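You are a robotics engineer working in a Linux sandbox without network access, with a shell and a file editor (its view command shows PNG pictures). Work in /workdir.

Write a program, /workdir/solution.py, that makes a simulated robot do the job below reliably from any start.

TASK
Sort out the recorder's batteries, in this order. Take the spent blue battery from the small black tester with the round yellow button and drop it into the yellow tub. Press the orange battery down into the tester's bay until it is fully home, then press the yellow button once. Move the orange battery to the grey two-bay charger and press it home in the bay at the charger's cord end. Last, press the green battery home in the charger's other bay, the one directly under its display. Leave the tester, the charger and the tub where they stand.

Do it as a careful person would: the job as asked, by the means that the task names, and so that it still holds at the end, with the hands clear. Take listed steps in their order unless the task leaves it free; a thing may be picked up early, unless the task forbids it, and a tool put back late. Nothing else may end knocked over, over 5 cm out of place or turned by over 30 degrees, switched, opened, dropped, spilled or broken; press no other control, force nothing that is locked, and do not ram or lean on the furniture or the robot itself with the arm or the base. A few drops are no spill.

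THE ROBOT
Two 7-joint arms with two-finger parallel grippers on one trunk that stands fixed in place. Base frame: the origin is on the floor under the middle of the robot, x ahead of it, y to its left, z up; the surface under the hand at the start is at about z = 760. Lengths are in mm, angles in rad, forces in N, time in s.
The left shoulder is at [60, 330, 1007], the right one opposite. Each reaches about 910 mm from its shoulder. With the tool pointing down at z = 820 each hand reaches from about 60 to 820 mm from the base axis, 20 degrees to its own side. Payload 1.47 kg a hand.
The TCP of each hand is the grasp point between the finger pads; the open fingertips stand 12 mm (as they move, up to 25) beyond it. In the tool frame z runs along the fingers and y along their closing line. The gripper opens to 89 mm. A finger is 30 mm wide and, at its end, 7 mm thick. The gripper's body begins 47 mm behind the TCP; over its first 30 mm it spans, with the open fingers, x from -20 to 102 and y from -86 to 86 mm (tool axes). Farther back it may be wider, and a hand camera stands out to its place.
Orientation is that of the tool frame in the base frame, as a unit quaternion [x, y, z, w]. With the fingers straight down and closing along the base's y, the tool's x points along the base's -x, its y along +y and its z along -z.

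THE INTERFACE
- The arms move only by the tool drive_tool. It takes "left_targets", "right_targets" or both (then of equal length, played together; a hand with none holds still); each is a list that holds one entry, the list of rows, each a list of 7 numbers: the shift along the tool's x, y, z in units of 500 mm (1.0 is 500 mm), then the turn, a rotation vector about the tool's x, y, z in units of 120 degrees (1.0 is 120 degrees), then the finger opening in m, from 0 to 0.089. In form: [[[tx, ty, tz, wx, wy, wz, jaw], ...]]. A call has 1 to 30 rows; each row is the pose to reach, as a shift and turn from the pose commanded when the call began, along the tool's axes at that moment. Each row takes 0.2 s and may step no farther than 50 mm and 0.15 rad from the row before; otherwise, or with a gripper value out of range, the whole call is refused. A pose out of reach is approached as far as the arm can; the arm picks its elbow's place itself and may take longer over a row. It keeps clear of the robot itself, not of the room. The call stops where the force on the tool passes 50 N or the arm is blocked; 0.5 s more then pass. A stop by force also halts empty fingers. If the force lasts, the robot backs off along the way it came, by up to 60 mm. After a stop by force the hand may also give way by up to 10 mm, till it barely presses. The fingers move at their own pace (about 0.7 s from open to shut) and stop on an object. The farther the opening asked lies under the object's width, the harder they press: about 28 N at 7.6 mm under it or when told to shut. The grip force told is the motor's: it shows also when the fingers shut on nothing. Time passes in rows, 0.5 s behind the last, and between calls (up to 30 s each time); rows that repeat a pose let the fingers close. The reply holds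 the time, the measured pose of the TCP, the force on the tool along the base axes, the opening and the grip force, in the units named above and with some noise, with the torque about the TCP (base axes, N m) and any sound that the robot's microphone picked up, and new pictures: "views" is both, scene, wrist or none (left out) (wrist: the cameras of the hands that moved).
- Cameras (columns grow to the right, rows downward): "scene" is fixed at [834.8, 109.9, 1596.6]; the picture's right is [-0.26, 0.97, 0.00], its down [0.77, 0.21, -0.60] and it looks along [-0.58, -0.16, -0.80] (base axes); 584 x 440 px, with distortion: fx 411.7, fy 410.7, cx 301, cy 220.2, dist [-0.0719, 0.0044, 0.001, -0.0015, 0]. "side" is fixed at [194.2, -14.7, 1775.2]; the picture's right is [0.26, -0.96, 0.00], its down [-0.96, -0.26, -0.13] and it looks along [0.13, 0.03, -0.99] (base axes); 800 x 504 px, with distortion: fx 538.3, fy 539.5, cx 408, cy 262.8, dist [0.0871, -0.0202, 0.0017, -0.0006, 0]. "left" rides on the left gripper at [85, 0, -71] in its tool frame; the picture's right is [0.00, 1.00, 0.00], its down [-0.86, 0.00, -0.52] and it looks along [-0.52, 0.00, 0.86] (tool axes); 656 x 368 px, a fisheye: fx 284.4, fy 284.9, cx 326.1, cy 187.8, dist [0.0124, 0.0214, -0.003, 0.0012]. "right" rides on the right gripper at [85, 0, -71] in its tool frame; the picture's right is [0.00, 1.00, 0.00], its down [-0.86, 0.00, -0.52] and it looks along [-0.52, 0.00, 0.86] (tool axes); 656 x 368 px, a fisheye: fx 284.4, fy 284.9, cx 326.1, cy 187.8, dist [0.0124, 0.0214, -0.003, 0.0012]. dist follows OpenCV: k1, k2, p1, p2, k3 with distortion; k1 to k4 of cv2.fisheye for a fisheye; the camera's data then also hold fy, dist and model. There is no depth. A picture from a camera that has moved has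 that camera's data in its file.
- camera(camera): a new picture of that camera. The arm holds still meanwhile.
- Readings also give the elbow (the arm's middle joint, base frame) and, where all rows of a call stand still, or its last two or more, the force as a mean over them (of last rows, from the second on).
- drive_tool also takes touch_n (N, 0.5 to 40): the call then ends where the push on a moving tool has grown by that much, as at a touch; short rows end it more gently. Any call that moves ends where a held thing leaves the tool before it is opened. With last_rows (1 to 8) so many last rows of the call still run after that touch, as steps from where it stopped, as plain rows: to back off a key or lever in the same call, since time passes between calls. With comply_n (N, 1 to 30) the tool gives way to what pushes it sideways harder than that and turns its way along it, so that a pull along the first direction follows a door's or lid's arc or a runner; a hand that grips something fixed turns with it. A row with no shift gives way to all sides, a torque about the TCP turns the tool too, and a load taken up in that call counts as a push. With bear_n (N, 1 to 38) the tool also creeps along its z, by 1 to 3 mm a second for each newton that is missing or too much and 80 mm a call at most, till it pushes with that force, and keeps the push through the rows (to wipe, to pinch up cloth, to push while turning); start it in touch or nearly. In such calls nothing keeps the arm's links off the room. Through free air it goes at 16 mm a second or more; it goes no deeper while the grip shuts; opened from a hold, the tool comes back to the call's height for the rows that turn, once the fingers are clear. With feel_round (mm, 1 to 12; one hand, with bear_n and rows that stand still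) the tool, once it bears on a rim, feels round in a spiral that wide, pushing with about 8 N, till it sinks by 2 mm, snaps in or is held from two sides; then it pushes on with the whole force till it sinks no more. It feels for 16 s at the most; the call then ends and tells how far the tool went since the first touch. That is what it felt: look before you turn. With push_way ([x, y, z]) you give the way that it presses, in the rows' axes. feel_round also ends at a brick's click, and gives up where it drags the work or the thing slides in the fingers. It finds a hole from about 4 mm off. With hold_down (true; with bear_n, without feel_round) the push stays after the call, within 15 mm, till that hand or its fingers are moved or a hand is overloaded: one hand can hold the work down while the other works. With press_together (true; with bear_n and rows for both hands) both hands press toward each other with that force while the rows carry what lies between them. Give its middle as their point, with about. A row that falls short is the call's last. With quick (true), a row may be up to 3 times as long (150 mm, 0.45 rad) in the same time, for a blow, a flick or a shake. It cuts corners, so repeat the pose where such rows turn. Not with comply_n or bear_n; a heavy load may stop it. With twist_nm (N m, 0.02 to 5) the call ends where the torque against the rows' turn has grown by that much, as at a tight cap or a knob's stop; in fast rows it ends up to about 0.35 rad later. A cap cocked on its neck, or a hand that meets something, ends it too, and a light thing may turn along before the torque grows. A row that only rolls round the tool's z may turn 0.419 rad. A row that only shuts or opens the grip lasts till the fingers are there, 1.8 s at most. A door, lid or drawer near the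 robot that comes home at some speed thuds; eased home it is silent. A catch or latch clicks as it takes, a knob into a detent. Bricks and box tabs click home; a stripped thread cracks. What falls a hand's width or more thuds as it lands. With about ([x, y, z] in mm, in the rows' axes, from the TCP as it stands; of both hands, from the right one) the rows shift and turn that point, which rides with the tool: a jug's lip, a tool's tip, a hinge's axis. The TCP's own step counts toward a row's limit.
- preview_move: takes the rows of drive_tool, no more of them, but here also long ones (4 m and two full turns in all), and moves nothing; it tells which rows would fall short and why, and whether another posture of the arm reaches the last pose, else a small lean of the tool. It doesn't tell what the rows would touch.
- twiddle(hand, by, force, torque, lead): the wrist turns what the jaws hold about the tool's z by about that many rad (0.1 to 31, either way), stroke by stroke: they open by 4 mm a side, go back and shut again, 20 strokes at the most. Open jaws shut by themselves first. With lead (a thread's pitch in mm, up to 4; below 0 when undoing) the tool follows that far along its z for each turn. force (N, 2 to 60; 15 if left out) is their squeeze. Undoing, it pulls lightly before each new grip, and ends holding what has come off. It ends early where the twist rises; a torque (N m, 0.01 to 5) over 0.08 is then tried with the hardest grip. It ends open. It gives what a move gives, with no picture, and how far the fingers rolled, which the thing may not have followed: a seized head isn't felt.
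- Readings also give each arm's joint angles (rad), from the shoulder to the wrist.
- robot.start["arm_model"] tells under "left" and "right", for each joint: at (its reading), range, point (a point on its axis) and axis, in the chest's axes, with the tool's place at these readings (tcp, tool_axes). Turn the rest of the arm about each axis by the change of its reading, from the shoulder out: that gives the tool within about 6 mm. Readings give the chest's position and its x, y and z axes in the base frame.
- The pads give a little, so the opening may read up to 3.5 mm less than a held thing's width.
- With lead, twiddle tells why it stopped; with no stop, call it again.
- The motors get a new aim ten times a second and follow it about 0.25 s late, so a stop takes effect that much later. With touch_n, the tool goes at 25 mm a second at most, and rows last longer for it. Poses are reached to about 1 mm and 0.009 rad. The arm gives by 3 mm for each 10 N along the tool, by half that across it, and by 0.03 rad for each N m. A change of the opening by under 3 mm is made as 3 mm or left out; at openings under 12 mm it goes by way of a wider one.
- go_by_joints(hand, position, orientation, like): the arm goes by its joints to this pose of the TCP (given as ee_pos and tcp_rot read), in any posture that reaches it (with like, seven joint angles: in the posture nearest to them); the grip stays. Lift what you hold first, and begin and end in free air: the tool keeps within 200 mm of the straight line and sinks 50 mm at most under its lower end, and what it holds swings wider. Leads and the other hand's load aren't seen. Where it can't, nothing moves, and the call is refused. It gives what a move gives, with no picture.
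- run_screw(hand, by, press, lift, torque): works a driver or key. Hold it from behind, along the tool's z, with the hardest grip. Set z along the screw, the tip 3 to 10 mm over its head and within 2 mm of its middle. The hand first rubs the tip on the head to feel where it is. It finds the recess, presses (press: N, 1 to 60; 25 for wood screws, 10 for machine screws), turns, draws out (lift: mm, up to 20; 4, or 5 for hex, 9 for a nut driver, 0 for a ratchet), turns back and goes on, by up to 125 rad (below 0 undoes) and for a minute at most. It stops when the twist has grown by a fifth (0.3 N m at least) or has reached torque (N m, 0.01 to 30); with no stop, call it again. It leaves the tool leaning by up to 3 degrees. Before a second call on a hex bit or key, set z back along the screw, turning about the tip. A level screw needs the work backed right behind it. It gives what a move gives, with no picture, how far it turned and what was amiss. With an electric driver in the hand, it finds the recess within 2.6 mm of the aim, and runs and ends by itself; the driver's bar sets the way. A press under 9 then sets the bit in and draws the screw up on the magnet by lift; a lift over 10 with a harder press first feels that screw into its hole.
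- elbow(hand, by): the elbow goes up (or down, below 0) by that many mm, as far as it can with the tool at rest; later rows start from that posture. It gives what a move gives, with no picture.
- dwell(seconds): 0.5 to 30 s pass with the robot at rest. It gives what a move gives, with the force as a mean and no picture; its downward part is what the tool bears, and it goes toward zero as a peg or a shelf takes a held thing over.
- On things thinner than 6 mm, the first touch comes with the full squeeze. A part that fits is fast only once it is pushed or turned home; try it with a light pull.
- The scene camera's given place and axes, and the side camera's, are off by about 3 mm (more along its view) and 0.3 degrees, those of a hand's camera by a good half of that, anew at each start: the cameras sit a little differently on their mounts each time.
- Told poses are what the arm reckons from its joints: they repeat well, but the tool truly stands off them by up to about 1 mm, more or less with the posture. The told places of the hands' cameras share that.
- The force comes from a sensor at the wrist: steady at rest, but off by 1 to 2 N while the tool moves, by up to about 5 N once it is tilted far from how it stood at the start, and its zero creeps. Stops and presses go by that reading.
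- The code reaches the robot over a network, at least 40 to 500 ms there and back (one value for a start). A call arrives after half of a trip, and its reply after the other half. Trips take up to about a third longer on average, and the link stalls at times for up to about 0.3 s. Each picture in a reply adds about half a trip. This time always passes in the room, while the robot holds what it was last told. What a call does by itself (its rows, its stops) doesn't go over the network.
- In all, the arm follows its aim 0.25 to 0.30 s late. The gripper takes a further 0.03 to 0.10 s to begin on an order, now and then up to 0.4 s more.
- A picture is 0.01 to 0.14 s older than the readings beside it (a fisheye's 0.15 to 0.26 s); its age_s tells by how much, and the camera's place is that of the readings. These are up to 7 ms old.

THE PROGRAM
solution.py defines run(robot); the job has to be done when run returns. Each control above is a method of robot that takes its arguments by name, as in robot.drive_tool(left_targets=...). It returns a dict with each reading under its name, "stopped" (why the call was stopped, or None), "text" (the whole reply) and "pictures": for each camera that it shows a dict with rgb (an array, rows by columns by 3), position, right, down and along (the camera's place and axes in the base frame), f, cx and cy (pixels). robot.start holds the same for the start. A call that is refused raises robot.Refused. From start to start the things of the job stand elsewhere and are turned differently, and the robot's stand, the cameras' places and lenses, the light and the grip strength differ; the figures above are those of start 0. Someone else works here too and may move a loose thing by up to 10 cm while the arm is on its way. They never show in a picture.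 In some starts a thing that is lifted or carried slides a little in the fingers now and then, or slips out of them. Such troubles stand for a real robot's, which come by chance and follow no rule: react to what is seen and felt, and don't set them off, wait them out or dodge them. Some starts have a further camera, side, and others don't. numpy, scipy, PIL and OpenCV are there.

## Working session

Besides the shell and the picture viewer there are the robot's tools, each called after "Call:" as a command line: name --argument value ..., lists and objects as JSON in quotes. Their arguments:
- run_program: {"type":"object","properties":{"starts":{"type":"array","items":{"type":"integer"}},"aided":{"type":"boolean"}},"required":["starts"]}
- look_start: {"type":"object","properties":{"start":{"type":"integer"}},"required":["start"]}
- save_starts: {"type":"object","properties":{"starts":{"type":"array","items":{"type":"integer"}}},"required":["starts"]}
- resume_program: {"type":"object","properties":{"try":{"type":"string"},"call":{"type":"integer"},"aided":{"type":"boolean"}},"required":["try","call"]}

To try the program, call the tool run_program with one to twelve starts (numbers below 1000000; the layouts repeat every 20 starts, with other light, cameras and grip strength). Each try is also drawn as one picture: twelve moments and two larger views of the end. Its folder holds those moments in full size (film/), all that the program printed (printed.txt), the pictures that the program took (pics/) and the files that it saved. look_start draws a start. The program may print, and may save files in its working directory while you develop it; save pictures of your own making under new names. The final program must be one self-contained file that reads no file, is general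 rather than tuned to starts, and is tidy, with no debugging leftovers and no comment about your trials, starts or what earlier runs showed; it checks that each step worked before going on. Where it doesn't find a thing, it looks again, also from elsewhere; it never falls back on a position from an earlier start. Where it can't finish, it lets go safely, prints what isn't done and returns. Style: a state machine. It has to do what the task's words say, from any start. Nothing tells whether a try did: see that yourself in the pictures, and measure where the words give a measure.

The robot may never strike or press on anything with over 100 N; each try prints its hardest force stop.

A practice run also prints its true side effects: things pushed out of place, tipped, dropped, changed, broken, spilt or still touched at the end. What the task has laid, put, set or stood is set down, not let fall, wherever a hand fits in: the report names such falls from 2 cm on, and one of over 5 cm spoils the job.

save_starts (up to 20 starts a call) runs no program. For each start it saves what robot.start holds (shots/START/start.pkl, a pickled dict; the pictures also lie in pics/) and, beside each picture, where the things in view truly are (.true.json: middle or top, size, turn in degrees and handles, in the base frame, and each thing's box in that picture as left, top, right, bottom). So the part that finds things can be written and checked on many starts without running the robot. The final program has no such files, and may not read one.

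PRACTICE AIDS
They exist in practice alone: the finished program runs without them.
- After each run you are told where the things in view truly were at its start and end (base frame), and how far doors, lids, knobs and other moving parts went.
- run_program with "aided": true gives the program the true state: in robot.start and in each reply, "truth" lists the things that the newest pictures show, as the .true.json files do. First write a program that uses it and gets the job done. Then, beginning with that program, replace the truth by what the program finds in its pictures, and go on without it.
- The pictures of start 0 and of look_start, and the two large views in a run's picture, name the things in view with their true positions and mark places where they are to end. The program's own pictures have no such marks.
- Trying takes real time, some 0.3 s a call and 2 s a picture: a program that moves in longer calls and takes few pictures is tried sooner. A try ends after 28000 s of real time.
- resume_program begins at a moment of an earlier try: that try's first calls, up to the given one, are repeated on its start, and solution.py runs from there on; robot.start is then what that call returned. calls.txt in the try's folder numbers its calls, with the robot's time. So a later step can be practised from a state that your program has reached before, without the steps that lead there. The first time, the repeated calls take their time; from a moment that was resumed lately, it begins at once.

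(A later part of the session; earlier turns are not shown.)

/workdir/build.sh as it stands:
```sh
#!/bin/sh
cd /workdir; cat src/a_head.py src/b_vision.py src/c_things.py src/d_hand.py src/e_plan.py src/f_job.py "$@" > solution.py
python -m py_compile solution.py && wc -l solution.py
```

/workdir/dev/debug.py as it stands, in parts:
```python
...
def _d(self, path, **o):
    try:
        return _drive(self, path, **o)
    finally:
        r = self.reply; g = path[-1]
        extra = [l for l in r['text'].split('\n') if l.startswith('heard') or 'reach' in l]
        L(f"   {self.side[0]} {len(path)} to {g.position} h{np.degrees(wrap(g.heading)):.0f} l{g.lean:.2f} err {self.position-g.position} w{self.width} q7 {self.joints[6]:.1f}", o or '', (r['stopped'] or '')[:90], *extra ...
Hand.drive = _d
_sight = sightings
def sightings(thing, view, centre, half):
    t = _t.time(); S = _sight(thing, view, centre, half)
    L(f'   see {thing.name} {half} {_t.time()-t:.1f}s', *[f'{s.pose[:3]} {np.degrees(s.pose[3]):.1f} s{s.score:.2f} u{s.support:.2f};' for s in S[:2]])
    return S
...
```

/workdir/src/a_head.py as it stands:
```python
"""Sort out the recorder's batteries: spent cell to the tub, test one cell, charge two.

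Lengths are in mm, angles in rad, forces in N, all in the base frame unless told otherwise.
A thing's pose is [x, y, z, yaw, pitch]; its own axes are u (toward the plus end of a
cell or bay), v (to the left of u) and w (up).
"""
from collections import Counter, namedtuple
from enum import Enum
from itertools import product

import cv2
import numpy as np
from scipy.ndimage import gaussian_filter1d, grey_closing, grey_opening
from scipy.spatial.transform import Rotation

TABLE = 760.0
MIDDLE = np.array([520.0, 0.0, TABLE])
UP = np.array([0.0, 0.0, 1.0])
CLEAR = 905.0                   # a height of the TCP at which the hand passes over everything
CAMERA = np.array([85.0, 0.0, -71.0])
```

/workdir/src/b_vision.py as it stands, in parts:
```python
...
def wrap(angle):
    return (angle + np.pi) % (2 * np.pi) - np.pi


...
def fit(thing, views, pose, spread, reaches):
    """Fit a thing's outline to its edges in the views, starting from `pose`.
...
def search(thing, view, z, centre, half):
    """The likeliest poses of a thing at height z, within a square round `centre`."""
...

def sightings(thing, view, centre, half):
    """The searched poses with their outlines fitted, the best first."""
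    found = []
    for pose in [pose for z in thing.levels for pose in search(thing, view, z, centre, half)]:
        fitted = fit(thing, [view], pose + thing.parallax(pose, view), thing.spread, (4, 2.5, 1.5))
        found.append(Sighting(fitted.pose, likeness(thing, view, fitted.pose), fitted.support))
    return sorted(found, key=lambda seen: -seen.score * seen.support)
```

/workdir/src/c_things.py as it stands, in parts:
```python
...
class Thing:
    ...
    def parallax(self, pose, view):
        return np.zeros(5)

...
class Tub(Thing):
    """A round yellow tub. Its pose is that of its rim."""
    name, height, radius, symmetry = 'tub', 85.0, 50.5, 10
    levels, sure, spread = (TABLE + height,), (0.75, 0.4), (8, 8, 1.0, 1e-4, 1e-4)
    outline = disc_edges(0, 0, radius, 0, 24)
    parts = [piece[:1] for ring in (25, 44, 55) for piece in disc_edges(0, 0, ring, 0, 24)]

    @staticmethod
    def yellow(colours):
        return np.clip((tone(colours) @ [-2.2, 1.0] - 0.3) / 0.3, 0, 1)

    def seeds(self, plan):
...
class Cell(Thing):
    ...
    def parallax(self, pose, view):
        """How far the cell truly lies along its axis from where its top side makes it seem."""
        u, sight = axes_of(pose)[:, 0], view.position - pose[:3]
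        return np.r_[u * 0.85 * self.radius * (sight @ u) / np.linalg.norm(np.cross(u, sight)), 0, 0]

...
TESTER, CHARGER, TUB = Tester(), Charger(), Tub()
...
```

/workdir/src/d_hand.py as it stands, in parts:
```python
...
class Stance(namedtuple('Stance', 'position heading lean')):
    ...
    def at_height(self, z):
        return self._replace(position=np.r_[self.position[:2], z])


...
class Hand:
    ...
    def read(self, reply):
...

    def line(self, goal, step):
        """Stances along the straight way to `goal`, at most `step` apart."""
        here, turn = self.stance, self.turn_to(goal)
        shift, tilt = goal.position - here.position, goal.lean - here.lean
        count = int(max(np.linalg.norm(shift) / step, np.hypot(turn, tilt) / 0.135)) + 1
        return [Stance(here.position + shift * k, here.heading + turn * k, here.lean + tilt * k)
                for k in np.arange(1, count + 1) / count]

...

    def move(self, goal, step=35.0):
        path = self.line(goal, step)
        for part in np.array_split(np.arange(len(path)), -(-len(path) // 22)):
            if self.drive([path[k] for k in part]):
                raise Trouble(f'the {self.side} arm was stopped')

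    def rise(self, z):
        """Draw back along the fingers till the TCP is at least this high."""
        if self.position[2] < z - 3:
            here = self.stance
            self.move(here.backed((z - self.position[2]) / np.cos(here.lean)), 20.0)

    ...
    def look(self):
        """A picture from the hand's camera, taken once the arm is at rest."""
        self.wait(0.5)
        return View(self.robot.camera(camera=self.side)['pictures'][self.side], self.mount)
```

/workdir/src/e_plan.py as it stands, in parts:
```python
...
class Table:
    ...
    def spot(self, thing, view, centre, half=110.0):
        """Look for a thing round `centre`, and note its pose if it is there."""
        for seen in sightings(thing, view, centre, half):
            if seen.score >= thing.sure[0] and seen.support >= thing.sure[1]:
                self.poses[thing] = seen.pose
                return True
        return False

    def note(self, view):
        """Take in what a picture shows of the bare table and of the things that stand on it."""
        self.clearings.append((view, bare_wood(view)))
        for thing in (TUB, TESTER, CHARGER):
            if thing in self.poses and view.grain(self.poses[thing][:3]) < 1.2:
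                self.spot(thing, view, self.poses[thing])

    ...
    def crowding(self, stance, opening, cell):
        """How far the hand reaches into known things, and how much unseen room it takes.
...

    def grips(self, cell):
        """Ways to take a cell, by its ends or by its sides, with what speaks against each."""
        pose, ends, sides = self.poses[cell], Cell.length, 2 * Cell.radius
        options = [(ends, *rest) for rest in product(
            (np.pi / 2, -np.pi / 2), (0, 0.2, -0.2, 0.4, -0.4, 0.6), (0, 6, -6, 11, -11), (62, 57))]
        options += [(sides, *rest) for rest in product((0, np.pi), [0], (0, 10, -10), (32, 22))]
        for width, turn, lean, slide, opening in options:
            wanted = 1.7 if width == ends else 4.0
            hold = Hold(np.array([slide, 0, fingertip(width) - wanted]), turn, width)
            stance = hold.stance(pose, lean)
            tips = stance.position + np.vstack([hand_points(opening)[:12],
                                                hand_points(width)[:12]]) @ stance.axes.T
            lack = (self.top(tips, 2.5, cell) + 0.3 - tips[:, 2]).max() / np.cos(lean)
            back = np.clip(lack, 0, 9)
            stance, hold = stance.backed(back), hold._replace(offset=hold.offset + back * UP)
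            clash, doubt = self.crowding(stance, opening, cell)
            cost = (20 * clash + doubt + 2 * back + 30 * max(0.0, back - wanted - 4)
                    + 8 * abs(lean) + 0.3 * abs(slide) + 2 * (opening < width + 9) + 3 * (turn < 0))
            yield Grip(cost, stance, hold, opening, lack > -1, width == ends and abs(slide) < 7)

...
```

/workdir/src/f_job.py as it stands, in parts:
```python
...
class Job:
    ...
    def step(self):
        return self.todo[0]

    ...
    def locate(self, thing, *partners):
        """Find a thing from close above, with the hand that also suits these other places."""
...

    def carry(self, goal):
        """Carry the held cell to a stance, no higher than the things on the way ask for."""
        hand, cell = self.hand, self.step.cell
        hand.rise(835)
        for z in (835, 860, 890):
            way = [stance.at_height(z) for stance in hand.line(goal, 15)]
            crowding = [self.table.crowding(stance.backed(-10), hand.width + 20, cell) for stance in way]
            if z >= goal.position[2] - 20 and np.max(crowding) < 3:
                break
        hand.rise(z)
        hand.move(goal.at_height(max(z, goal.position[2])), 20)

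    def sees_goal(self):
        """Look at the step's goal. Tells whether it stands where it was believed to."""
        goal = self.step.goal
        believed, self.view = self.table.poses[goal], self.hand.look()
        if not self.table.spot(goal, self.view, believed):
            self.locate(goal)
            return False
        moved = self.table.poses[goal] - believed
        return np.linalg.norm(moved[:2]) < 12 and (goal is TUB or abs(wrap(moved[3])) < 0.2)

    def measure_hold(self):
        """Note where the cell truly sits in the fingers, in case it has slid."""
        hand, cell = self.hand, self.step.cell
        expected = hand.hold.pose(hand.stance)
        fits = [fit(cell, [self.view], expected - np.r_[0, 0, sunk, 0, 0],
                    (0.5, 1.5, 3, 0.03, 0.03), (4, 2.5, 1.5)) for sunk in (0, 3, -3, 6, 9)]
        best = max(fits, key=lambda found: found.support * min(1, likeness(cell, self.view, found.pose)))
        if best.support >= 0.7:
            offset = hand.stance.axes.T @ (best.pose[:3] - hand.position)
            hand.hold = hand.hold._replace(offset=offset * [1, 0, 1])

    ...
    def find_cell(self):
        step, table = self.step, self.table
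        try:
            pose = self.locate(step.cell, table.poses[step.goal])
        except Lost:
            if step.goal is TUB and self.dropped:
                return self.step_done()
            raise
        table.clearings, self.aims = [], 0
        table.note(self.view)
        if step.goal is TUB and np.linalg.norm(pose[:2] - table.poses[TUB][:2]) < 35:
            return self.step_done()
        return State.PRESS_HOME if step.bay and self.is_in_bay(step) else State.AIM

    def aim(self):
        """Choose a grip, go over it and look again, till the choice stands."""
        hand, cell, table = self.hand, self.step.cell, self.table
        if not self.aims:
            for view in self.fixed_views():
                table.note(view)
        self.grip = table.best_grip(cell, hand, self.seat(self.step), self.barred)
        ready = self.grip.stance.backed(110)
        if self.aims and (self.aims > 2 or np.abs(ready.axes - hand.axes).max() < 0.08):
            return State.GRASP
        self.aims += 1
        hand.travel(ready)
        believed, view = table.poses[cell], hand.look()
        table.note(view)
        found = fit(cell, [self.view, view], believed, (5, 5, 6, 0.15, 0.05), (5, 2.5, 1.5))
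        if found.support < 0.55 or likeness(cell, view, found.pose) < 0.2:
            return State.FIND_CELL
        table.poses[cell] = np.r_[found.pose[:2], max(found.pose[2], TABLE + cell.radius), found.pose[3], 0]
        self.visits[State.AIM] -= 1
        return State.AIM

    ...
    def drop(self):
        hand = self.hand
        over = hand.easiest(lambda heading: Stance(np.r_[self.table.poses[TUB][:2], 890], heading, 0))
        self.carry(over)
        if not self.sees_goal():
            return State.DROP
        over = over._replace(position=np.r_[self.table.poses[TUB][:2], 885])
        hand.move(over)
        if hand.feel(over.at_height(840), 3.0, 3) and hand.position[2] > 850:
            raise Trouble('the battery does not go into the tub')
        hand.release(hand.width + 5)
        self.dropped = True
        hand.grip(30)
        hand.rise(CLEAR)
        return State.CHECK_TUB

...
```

```bash
cd /workdir; tail -n +24 runs/014_start3/log.txt | head -150 | cut -c1-200
```

```text
   see tub 110.0 0.1s [ 354.  -149.1  842.2] 6.0 s1.07 u1.00; [ 354.  -149.1  842.2] 2.0 s1.07 u1.00;
== calibrate t=27 right todo=5
   r 8 to [485.9  43.4 905. ] h-56 l0.10 err [0.1 0.1 0.1] w88.8 q7 1.8  
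   r 2 to [485.9  43.4 870. ] h-56 l0.10 err [-0.1  0.4  0.7] w88.8 q7 1.8  
   look
   see charger 30 0.3s [514.2   0.7 785.7] 94.0 s1.20 u1.00; [522.3  -4.3 790.5] 133.8 s0.54 u0.21;
   r 2 to [483.8  46.2 905. ] h-56 l0.10 err [-0.4 -0.1 -0.7] w88.8 q7 1.8  
   r 12 to [463.6 -37.1 930. ] h36 l0.25 err [ 0.6 -0.1  0.4] w88.8 q7 -0.0  
   look
   see charger 30 0.4s [515.    0.4 786. ] 94.0 s1.21 u1.00; [559.5   6.7 787.6] -33.9 s0.22 u0.29;
   r 12 to [547.1 -41.  905. ] h128 l0.10 err [-0.3  0.1  0.4] w88.8 q7 -1.7  
   r 2 to [547.1 -41.  870. ] h128 l0.10 err [ 0.1  0.1 -0.3] w88.8 q7 -1.7  
   look
   see charger 30 0.4s [515.    0.6 786.1] 94.0 s1.19 u1.00; [601.8  72.8 790.2] -62.4 s0.36 u0.33;
   r 2 to [549.4 -43.8 905. ] h128 l0.10 err [0.  0.  0.7] w88.8 q7 -1.7  
   r 12 to [479. -26. 905.] h36 l0.00 err [-0.1  0.4 -0.3] w88.8 q7 0.0  
   r 1 to [479. -26. 870.] h36 l0.00 err [-0.1 -0.1 -0.1] w88.8 q7 0.0  
   look
   see charger 30 0.3s [514.5  -0.3 785.6] 94.0 s1.20 u1.00; [521.9   3.4 787.8] 51.3 s0.27 u0.21;
   mount [-0.4  0.2 -1.2 -0.6 -0.1 -0. ] 0.36
== calibrate t=48 right todo=5
   r 2 to [478.9 -26.  905. ] h36 l0.00 err [ 0.4 -0.3 -0.5] w88.8 q7 0.0  
   r 12 to [ 330. -350. 1050.] h0 l0.00 err [-1.9  0.5 -0.8] w88.8 q7 0.1  
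   l 17 to [546.3  40.9 905. ] h-128 l0.10 err [-0.8 -0.8  0. ] w88.8 q7 -1.7  
   l 2 to [546.3  40.9 870. ] h-128 l0.10 err [0.3 0.3 0.2] w88.8 q7 -1.7  
   look
   see charger 30 0.3s [515.1  -3.3 786.7] 93.9 s1.17 u0.98; [540.7  12.5 785.7] 99.6 s0.38 u0.26;
   l 2 to [548.5  43.8 905. ] h-128 l0.10 err [-1.1  0.4 -0.7] w88.8 q7 -1.7  
   l 12 to [462.9  37.2 930. ] h-36 l0.25 err [ 0.6 -0.8  0.4] w88.8 q7 0.0  
   look
   see charger 30 0.3s [519.   -1.5 787.3] 94.0 s1.21 u1.00; [501.5   9.6 786.9] -61.9 s0.33 u0.29;
   l 12 to [485.1 -43.3 905. ] h56 l0.10 err [0.7 0.  0.4] w88.8 q7 1.8  
   l 2 to [485.1 -43.3 870. ] h56 l0.10 err [-0.1  0.  -0.4] w88.8 q7 1.8  
   look
   see charger 30 0.3s [516.2   1.7 786.6] 94.0 s1.20 u1.00; [521.1  -1.4 783.4] 135.4 s0.18 u0.21;
   l 2 to [482.7 -46.  905. ] h55 l0.10 err [-0.6 -0.3 -0.3] w88.8 q7 1.8  
   l 12 to [478.4  25.9 905. ] h-36 l0.00 err [ 0.7  0.5 -0.4] w88.8 q7 0.1  
   l 1 to [478.4  25.9 870. ] h-36 l0.00 err [-0.1 -0.1  0.4] w88.8 q7 0.1  
   look
   see charger 30 0.1s [518.7  -1.  785.9] 94.0 s1.21 u1.00; [531.1  -7.7 789.2] 141.5 s-0.05 u0.29;
   mount [ 1.1  2.1  0.6 -1.8  0.5  0.1] 0.50
== calibrate t=76 left todo=5
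== begin_step t=76 left todo=5
== find_cell t=76 left todo=5
   l 2 to [478.3  26.  905. ] h-36 l-0.00 err [ 0.3 -0.1  0.7] w88.8 q7 0.1  
   l 11 to [ 330.  350. 1050.] h0 l0.00 err [-1.1 -0.6  0.6] w88.8 q7 -0.0  
   r 9 to [ 509.  -161.5  905. ] h20 l0.25 err [-0.2  0.1 -1.3] w88.8 q7 0.0  
   look
   see blue battery 110.0 0.3s [ 569.5 -138.8  773.5] 89.6 s1.21 u0.91; [ 569.4 -139.4  780.9] 90.2 s1.21 u0.73;
   see tub 110.0 0.1s [ 409.3 -136.9  845.2] 2.0 s0.57 u0.21; [ 412.7 -149.9  845.2] 6.0 s0.65 u0.08;
   see tester 110.0 0.2s [ 590.1 -139.2  779.9] 89.9 s1.17 u1.00; [ 489.3 -253.3  779.5] -0.2 s0.19 u0.38;
   see charger 110.0 0.3s [514.8   1.  786.5] 94.2 s1.21 u1.00; [ 595.3 -133.5  790. ] -83.9 s0.94 u0.19;
== aim t=83 right todo=5
   grip cost 117.0 [ 569.5 -138.8  803.3] turn 90 lean 0 off [ 0.   0.  29.8] open 62 rest True direct True 0.1s
   r 4 to [ 569.5 -138.8  913.3] h-0 l0.00 err [0.7 0.2 1.1] w88.8 q7 0.3  
   look
   see tub 110.0 0.0s
   see tester 110.0 0.2s [ 589.3 -139.3  780.1] 90.1 s1.22 u1.00; [487.1 -40.9 780. ] -164.5 s0.24 u0.38;
   see charger 110.0 0.3s [513.9   1.3 786.3] 94.1 s1.22 u0.81; [470.6  -9.7 785.3] 83.0 s0.58 u0.24;
   fit blue battery [ 569.4 -139.4  781.2] [89.9 -0.3] u0.91 like 1.25
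== aim t=87 right todo=5
   grip cost 3.1 [ 569.4 -139.4  803.6] turn 90 lean 0 off [ 0.   0.  22.4] open 62 rest True direct True 0.1s
== grasp t=87 right todo=5
   r 1 to [ 569.4 -139.4  913.6] h-0 l0.00 err [ 0.4 -0.2  0.2] w62.0 q7 0.3  
   r 1 to [ 569.4 -139.4  903.6] h-0 l0.00 err [-0.4  0.1  0.4] w62.0 q7 0.3  
   r 15 to [ 569.4 -139.4  799.6] h-0 l0.00 err [1.  0.4 2.8] w62.0 q7 0.3 {'touch_n': 4.0} stopped in row 15 (right hand): the force on the tool changed by as much as was asked; the
   r 5 to [ 570.4 -139.   802.4] h-0 l-0.00 err [-0.2  0.1  2.4] w50.4 q7 0.3  
   r 2 to [ 570.  -138.9  835. ] h-0 l0.01 err [-0.4 -0.2 -3.1] w50.4 q7 0.3  
== drop t=99 right todo=5
   r 1 to [ 569.6 -139.1  835. ] h-0 l-0.00 err [0.1 0.1 0.5] w50.4 q7 0.3  
   r 3 to [ 569.7 -139.   890. ] h-0 l0.00 err [-0.3 -0.1  0.8] w50.4 q7 0.3  
   r 11 to [ 354.  -149.1  890. ] h20 l0.00 err [-0.3 -0.3 -0.8] w50.4 q7 0.2  
   look
   see tub 110.0 0.1s [ 352.9 -149.   844.1] 2.0 s0.62 u0.75; [ 386.  -146.5  846.4] 8.0 s0.38 u0.25;
   r 1 to [ 354.6 -149.3  905. ] h20 l-0.00 err [-0.7  0.6 -0.3] w50.4 q7 0.2  
   r 2 to [ 293.7 -171.1  905. ] h20 l0.25 err [-0.1  0.4 -0.4] w50.4 q7 0.3  
   look
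   see tub 110.0 0.1s [ 354.1 -148.3  843.2] -8.0 s1.05 u1.00; [ 336.9 -150.7  842.3] 0.0 s0.43 u0.17;
== drop t=108 right todo=5
   r 4 to [ 354.1 -148.3  890. ] h20 l0.00 err [ 0.1 -0.8  0.2] w50.4 q7 0.2  
   look
   see tub 110.0 0.1s [ 359.8 -147.2  845.2] 4.0 s0.76 u0.17; [ 381.7 -140.8  844.8] -2.0 s0.47 u0.17;
   r 1 to [ 353.9 -149.1  905. ] h20 l0.01 err [-0.1  0.5 -0.3] w50.4 q7 0.2  
   r 2 to [ 293.8 -170.2  905. ] h20 l0.25 err [0.3 0.1 0.2] w50.4 q7 0.3  
   look
   see tub 110.0 0.1s [ 354.  -148.6  843.1] 2.0 s1.08 u1.00; [ 353.9 -148.1  842.8] -4.0 s1.03 u1.00;
== drop t=113 right todo=5
   r 4 to [ 354.  -148.6  890. ] h20 l0.00 err [-0.3 -0.6 -0.4] w50.4 q7 0.2  
   look
   see tub 110.0 0.1s [ 352.7 -148.8  844.2] 4.0 s0.60 u0.75; [ 376.6 -136.4  842.2] -2.0 s0.51 u0.25;
   r 1 to [ 353.6 -149.1  905. ] h20 l0.00 err [ 0.4 -0.3  0.3] w50.4 q7 0.2  
   r 2 to [ 293.7 -170.5  905. ] h20 l0.25 err [-0.4  1.   0. ] w50.4 q7 0.3  
   look
   see tub 110.0 0.1s [ 354.  -148.6  843.1] -8.0 s1.06 u1.00; [ 354.  -148.6  843.1] 6.0 s1.06 u1.00;
== drop t=119 right todo=5
   r 4 to [ 354.  -148.6  890. ] h20 l0.00 err [-0.5 -0.6  0.1] w50.4 q7 0.2  
   look
   see tub 110.0 0.1s [ 352.9 -148.7  843.9] 4.0 s0.63 u0.75; [ 381.5 -139.7  845.3] -4.0 s0.58 u0.21;
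   r 1 to [ 353.4 -149.   905. ] h20 l0.01 err [ 0.3 -0.1  0.2] w50.4 q7 0.2  
   r 2 to [ 293.7 -170.5  905. ] h20 l0.25 err [-0.3  0.1  0.1] w50.4 q7 0.3  
   look
   see tub 110.0 0.1s [ 354.2 -148.5  843.3] 2.0 s1.06 u1.00; [ 354.6 -163.8  845.9] 2.0 s0.52 u0.17;
== drop t=125 right todo=5
   r 4 to [ 354.2 -148.5  890. ] h20 l0.00 err [0.3 0.1 0.1] w50.4 q7 0.2  
   look
   see tub 110.0 0.1s [ 353.1 -148.6  844.2] 2.0 s0.61 u0.75; [ 370.  -129.5  844.8] 4.0 s0.45 u0.12;
   r 1 to [ 354.3 -148.5  905. ] h20 l0.01 err [0.5 0.6 0.4] w50.4 q7 0.2  
   r 2 to [ 294.  -170.4  905. ] h20 l0.25 err [-0.2  0.1 -0.1] w50.4 q7 0.3  
   look
   see tub 110.0 0.1s [ 353.9 -148.2  843.2] 0.0 s1.05 u1.00; [ 353.8 -148.2  843.1] 4.0 s1.02 u1.00;
== drop t=130 right todo=5
   r 4 to [ 353.9 -148.2  890. ] h20 l0.00 err [-0.2 -0.1  0.6] w50.4 q7 0.2  
   look
   see tub 110.0 0.1s [ 353.1 -148.9  843.9] 4.0 s0.61 u0.75; [ 385.3 -146.7  846.3] 8.0 s0.38 u0.21;
   r 1 to [ 353.6 -148.2  905. ] h20 l0.00 err [ 0.5  0.  -0.1] w50.4 q7 0.2  
   r 2 to [ 293.6 -170.1  905. ] h20 l0.25 err [-0.9  0.3 -0.8] w50.4 q7 0.3  
   look
   see tub 110.0 0.1s [ 354.  -148.4  843.5] 2.0 s0.98 u1.00; [ 354.  -148.4  843.5] 2.0 s0.98 u1.00;
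== drop t=136 right todo=5
   r 4 to [ 354.  -148.4  890. ] h20 l0.00 err [-0.2 -0.8  0.3] w50.4 q7 0.2  
   look
   see tub 110.0 0.1s [ 352.9 -148.6  843.9] -2.0 s0.66 u0.88; [ 382.7 -140.1  845.7] 4.0 s0.53 u0.21;
   r 1 to [ 353.8 -148.9  905. ] h20 l0.00 err [ 0.6 -0.3 -0.2] w50.4 q7 0.2  
   r 2 to [ 293.8 -170.3  905. ] h20 l0.25 err [-0.5  0.7 -0.2] w50.4 q7 0.3  
   look
   see tub 110.0 0.1s [ 354.  -148.4  843.2] -8.0 s1.07 u1.00; [ 354.  -148.4  843.1] 2.0 s1.06 u1.00;
== drop t=142 right todo=5
   r 4 to [ 354.  -148.4  890. ] h20 l0.00 err [ 0.6 -1.  -0.5] w50.4 q7 0.2  
   look
   see tub 110.0 0.1s [ 353.2 -148.8  843.9] -2.0 s0.66 u0.83; [ 375.9 -153.2  842.8] 8.0 s0.49 u0.21;
   r 1 to [ 354.2 -149.3  905. ] h20 l0.00 err [-0.   0.3  0.2] w50.4 q7 0.2  
   r 2 to [ 293.8 -170.3  905. ] h20 l0.25 err [-0.3  0.   0.5] w50.4 q7 0.3  
   look
   see tub 110.0 0.1s [ 354.  -148.5  843.4] -8.0 s1.04 u1.00; [ 349.3 -139.   844.4] 4.0 s0.62 u0.12;
== drop t=147 right todo=5
   r 4 to [ 354.  -148.5  890. ] h20 l0.00 err [ 0.4 -0.1 -0.2] w50.4 q7 0.2  
   look
   see tub 110.0 0.1s [ 354.2 -148.4  844.4] 2.0 s0.61 u0.54; [ 382.8 -137.9  845.1] -2.0 s0.61 u0.12;
   r 1 to [ 354.  -148.5  905. ] h20 l-0.00 err [0.5 0.3 0.7] w50.4 q7 0.2  
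   r 2 to [ 293.7 -170.4  905. ] h20 l0.25 err [-0.2 -0.3 -0.6] w50.4 q7 0.3  
   look
   see tub 110.0 0.1s [ 354.  -148.3  843.3] 4.0 s1.06 u1.00; [ 349.8 -139.7  844.1] 4.0 s0.65 u0.12;
== drop t=153 right todo=5
   r 4 to [ 354.  -148.3  890. ] h20 l0.00 err [-0.6  0.3 -0.6] w50.4 q7 0.2  
   look
   see tub 110.0 0.1s [ 352.9 -148.7  844. ] 4.0 s0.59 u0.75; [ 383.  -143.9  846.2] -0.0 s0.54 u0.21;
   r 1 to [ 353.  -147.9  905. ] h20 l0.00 err [ 0.2 -0.3 -0.3] w50.4 q7 0.2  
   r 2 to [ 293.8 -170.2  905. ] h20 l0.25 err [0.6 0.2 0.3] w50.4 q7 0.3  
   look
   see tub 110.0 0.1s [ 353.7 -148.4  843.2] 4.0 s1.03 u1.00; [ 353.8 -148.4  843.2] -4.0 s1.02 u1.00;
```

```bash
cd /workdir/src; python - <<'EOF'
def sub(p,*pairs):
    s=open(p).read()
    for a,b in pairs:
        assert a in s,(p,a)
        s=s.replace(a,b)
    open(p,'w').write(s)
sub('b_vision.py',('''def sightings(thing, view, centre, half):
    """The searched poses with their outlines fitted, the best first."""
    found = []
    for pose in [pose for z in thing.levels for pose in search(thing, view, z, centre, half)]:
        fitted = fit(thing, [view], pose + thing.parallax(pose, view), thing.spread, (4, 2.5, 1.5))
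''','''def sightings(thing, view, centre, half, guesses=()):
    """The searched and the guessed poses with their outlines fitted, the best first."""
    searched = [pose + thing.parallax(pose, view)
                for z in thing.levels for pose in search(thing, view, z, centre, half)]
    found = []
    for pose in [*guesses, *searched]:
        fitted = fit(thing, [view], pose, thing.spread, (4, 2.5, 1.5))
'''))
sub('c_things.py',("(TABLE + height,), (0.75, 0.4)","(TABLE + height,), (0.45, 0.5)"))
sub('e_plan.py',('''        """Look for a thing round `centre`, and note its pose if it is there."""
        for seen in sightings(thing, view, centre, half):
            if seen.score >= thing.sure[0] and seen.support >= thing.sure[1]:
                self.poses[thing] = seen.pose
                return True
        return False
''','''        """Look for a thing at and round a pose, and note where it is if it is there."""
        for seen in sightings(thing, view, centre, half, [centre]):
            if seen.score >= thing.sure[0] and seen.support >= thing.sure[1]:
                self.poses[thing] = seen.pose
                return True
        return False

    def settle(self, cell, pose):
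        """Note a cell's pose, at the height of the table or of a bay if it lies there."""
        z = max(pose[2], TABLE + cell.radius)
        for device in (TESTER, CHARGER):
            for bay in device.bays:
                seat = device.seat(self.poses[device], bay)
                if np.linalg.norm(pose[:2] - seat[:2]) < 4 and abs(np.sin(pose[3] - seat[3])) < 0.12:
                    z = seat[2]
        self.poses[cell] = np.r_[pose[:2], z, pose[3], 0.0]
'''),
('''    def grips(self, cell):''','''    def low_way(self, path, opening, cell):
        """The path again, at heights that just clear what stands along it."""
        def clearing_height(stance):
            for z in np.arange(LOW, CLEAR - 15, 15):
                if max(self.crowding(stance.at_height(z - 12), opening + 20, cell)) < 3:
                    return z
            return CLEAR - 10

        heights = np.array([clearing_height(stance) for stance in path])
        heights[-1] = max(heights[-1], path[-1].position[2])
        rows = np.arange(len(path))
        heights = (heights - 15 * np.maximum(np.abs(rows[:, None] - rows) - 1, 0)).max(1)
        return [stance.at_height(z) for stance, z in zip(path, heights)]

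    def grips(self, cell):'''))
sub('a_head.py',("CAMERA =","LOW = 835.0                     # the height of the TCP at which a cell is carried over bare table\nCAMERA ="))
sub('d_hand.py',('''    def move(self, goal, step=35.0):
        path = self.line(goal, step)
        for part''','''    def follow(self, path):
        for part'''),('''    def rise(self, z):''','''    def move(self, goal, step=35.0):
        self.follow(self.line(goal, step))

    def rise(self, z):'''))
s=open('f_job.py').read()
a=s.index("    def carry("); b=s.index("    def measure_hold")
s=s[:a]+'''    def carry(self, goal):
        """Carry the held cell over a stance, no higher than the things on the way ask for."""
        hand = self.hand
        hand.rise(LOW)
        way = self.table.low_way(hand.line(goal, 15), hand.width, self.step.cell)
        if way[0].position[2] > hand.position[2] + 15:
            hand.rise(way[0].position[2])
        elif way[0].position[2] < hand.position[2] - 15:
            hand.move(hand.stance.at_height(way[0].position[2]), 20)
        hand.follow([stance.at_height(low.position[2])
                     for stance, low in zip(hand.line(goal, 15, len(way)), way)])

    def sees_goal(self):
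        """Look at the step's goal. Tells whether it stands where it was believed to."""
        goal = self.step.goal
        believed, self.view = self.table.poses[goal], self.hand.look()
        if not self.table.spot(goal, self.view, believed):
            self.locate(goal)
        moved = self.table.poses[goal] - believed
        return np.linalg.norm(moved[:2]) < 12 and (goal is TUB or abs(wrap(moved[3])) < 0.2)

'''+s[b:]
open('f_job.py','w').write(s)
sub('f_job.py',("hand.rise(835)","hand.rise(LOW)"),("835 if","LOW if"),
("        table.note(self.view)\n        if step.goal","        table.note(self.view)\n        table.settle(step.cell, pose)\n        if step.goal"),
("table.poses[cell] = np.r_[found.pose[:2], max(found.pose[2], TABLE + cell.radius), found.pose[3], 0]","table.settle(cell, found.pose)"),
("self.table.poses[TUB][:2], 890]","self.table.poses[TUB][:2], CLEAR]"))
sub('d_hand.py',('''    def line(self, goal, step):
        """Stances along the straight way to `goal`, at most `step` apart."""''','''    def line(self, goal, step, count=None):
        """Stances along the straight way to `goal`: `count`, or else at most `step` apart."""'''),
("count = int(max(","count = count or int(max("))
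sub('../dev/debug.py',("def sightings(thing, view, centre, half):","def sightings(thing, view, centre, half, g=()):"),("_sight(thing, view, centre, half)","_sight(thing, view, centre, half, g)"),
("{len(path)} to","{len(path)} zmax {max(s.position[2] for s in path):.0f} to"))
EOF
../build.sh dev/debug.py
```

```text
1330 solution.py
```

Call:
run_program --starts '[3]'

```text
start 3: the program ran to its end; ended at 371 s after 230 calls; force stops 0; side effects: none; picture: runs/015_start3/film.png
truly, at the start (base frame, mm): alkaline battery middle [569.0, -140.0, 779.0], turned 90.0 degrees; used battery tub middle [354.0, -149.0, 803.0], turned -165.0 degrees; rechargeable battery middle [484.0, -91.0, 767.0], turned -6.0 degrees; tester bay top [569.0, -140.0, 771.0], turned 90.0 degrees; test key middle [599.0, -119.0, 781.0], slid to -0.0 (shut 0.0, open 1.0); rear charger bay top [487.0, -2.0, 777.0], turned 94.0 degrees; rechargeable battery middle [718.0, 120.0, 767.0], turned 8.0 degrees; front charger bay top [509.0, 0.0, 777.0], turned 94.0 degrees; card backup drive plug middle [337.0, 158.0, 828.0], turned 90.0 degrees; battery charger plug middle [337.0, 62.0, 828.0], turned 90.0 degrees; card backup drive cord middle [400.0, 182.0, 768.0]; battery charger cord middle [394.0, 31.0, 768.0]; copy key middle [554.0, 198.0, 792.0], slid to -0.0 (shut 0.0, open 1.0); card backup drive middle [530.0, 200.0, 776.0], turned 85.0 degrees; battery charger middle [515.0, 0.0, 773.0], turned 94.0 degrees; headphones middle [421.0, -300.0, 800.0], turned 90.0 degrees
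truly, at the end (base frame, mm): alkaline battery middle [352.0, -146.0, 771.0], turned 111.0 degrees; used battery tub middle [354.0, -149.0, 803.0], turned -165.0 degrees; rechargeable battery middle [489.0, -2.0, 785.0], turned 95.0 degrees; tester bay top [570.0, -137.0, 771.0], turned 91.0 degrees; test key middle [599.0, -115.0, 781.0], slid to -0.0 (shut 0.0, open 1.0); rear charger bay top [489.0, -2.0, 777.0], turned 94.0 degrees; rechargeable battery middle [512.0, 0.0, 785.0], turned 94.0 degrees; front charger bay top [511.0, 0.0, 777.0], turned 94.0 degrees; headphones middle [421.0, -300.0, 800.0], turned 90.0 degrees; card backup drive plug middle [337.0, 158.0, 828.0], turned 90.0 degrees; card backup drive cord middle [400.0, 182.0, 768.0]; headphone cable middle [429.0, -519.0, 762.0]; battery charger plug middle [337.0, 62.0, 828.0], turned 90.0 degrees; card backup drive middle [530.0, 200.0, 776.0], turned 85.0 degrees; copy key middle [554.0, 198.0, 792.0], slid to -0.0 (shut 0.0, open 1.0); headphone plug middle [546.0, -590.0, 764.0], turned 90.0 degrees
truly, parts that move: test key slides from 0 (shut) to 1 (open) mm: -0 at the start, -0 to -0 on the way, -0 at the end; copy key slides from 0 (shut) to 1 (open) mm: -0 at the start, -0 to -0 on the way, -0 at the end; card flap turns from 0 (shut) to 140 (open) degrees: -0 at the start, -0 to -0 on the way, -0 at the end; record key slides from 0 (shut) to 1 (open) mm: -0 at the start, -0 to -0 on the way, -0 at the end; desk stand column slides from 0 (shut) to 65 (open) mm: -0 at the start, -0 to -0 on the way, -0 at the end; desk stand clutch turns from 0 (shut) to 120 (open) degrees: 0 at the start, 0 to 0 on the way, 0 at the end; red wing screw turns from 0 (shut) to 120 (open) degrees: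 0 at the start, 0 to 0 on the way, 0 at the end
PRESS_KEY: the right arm fell short
The job is done.
```

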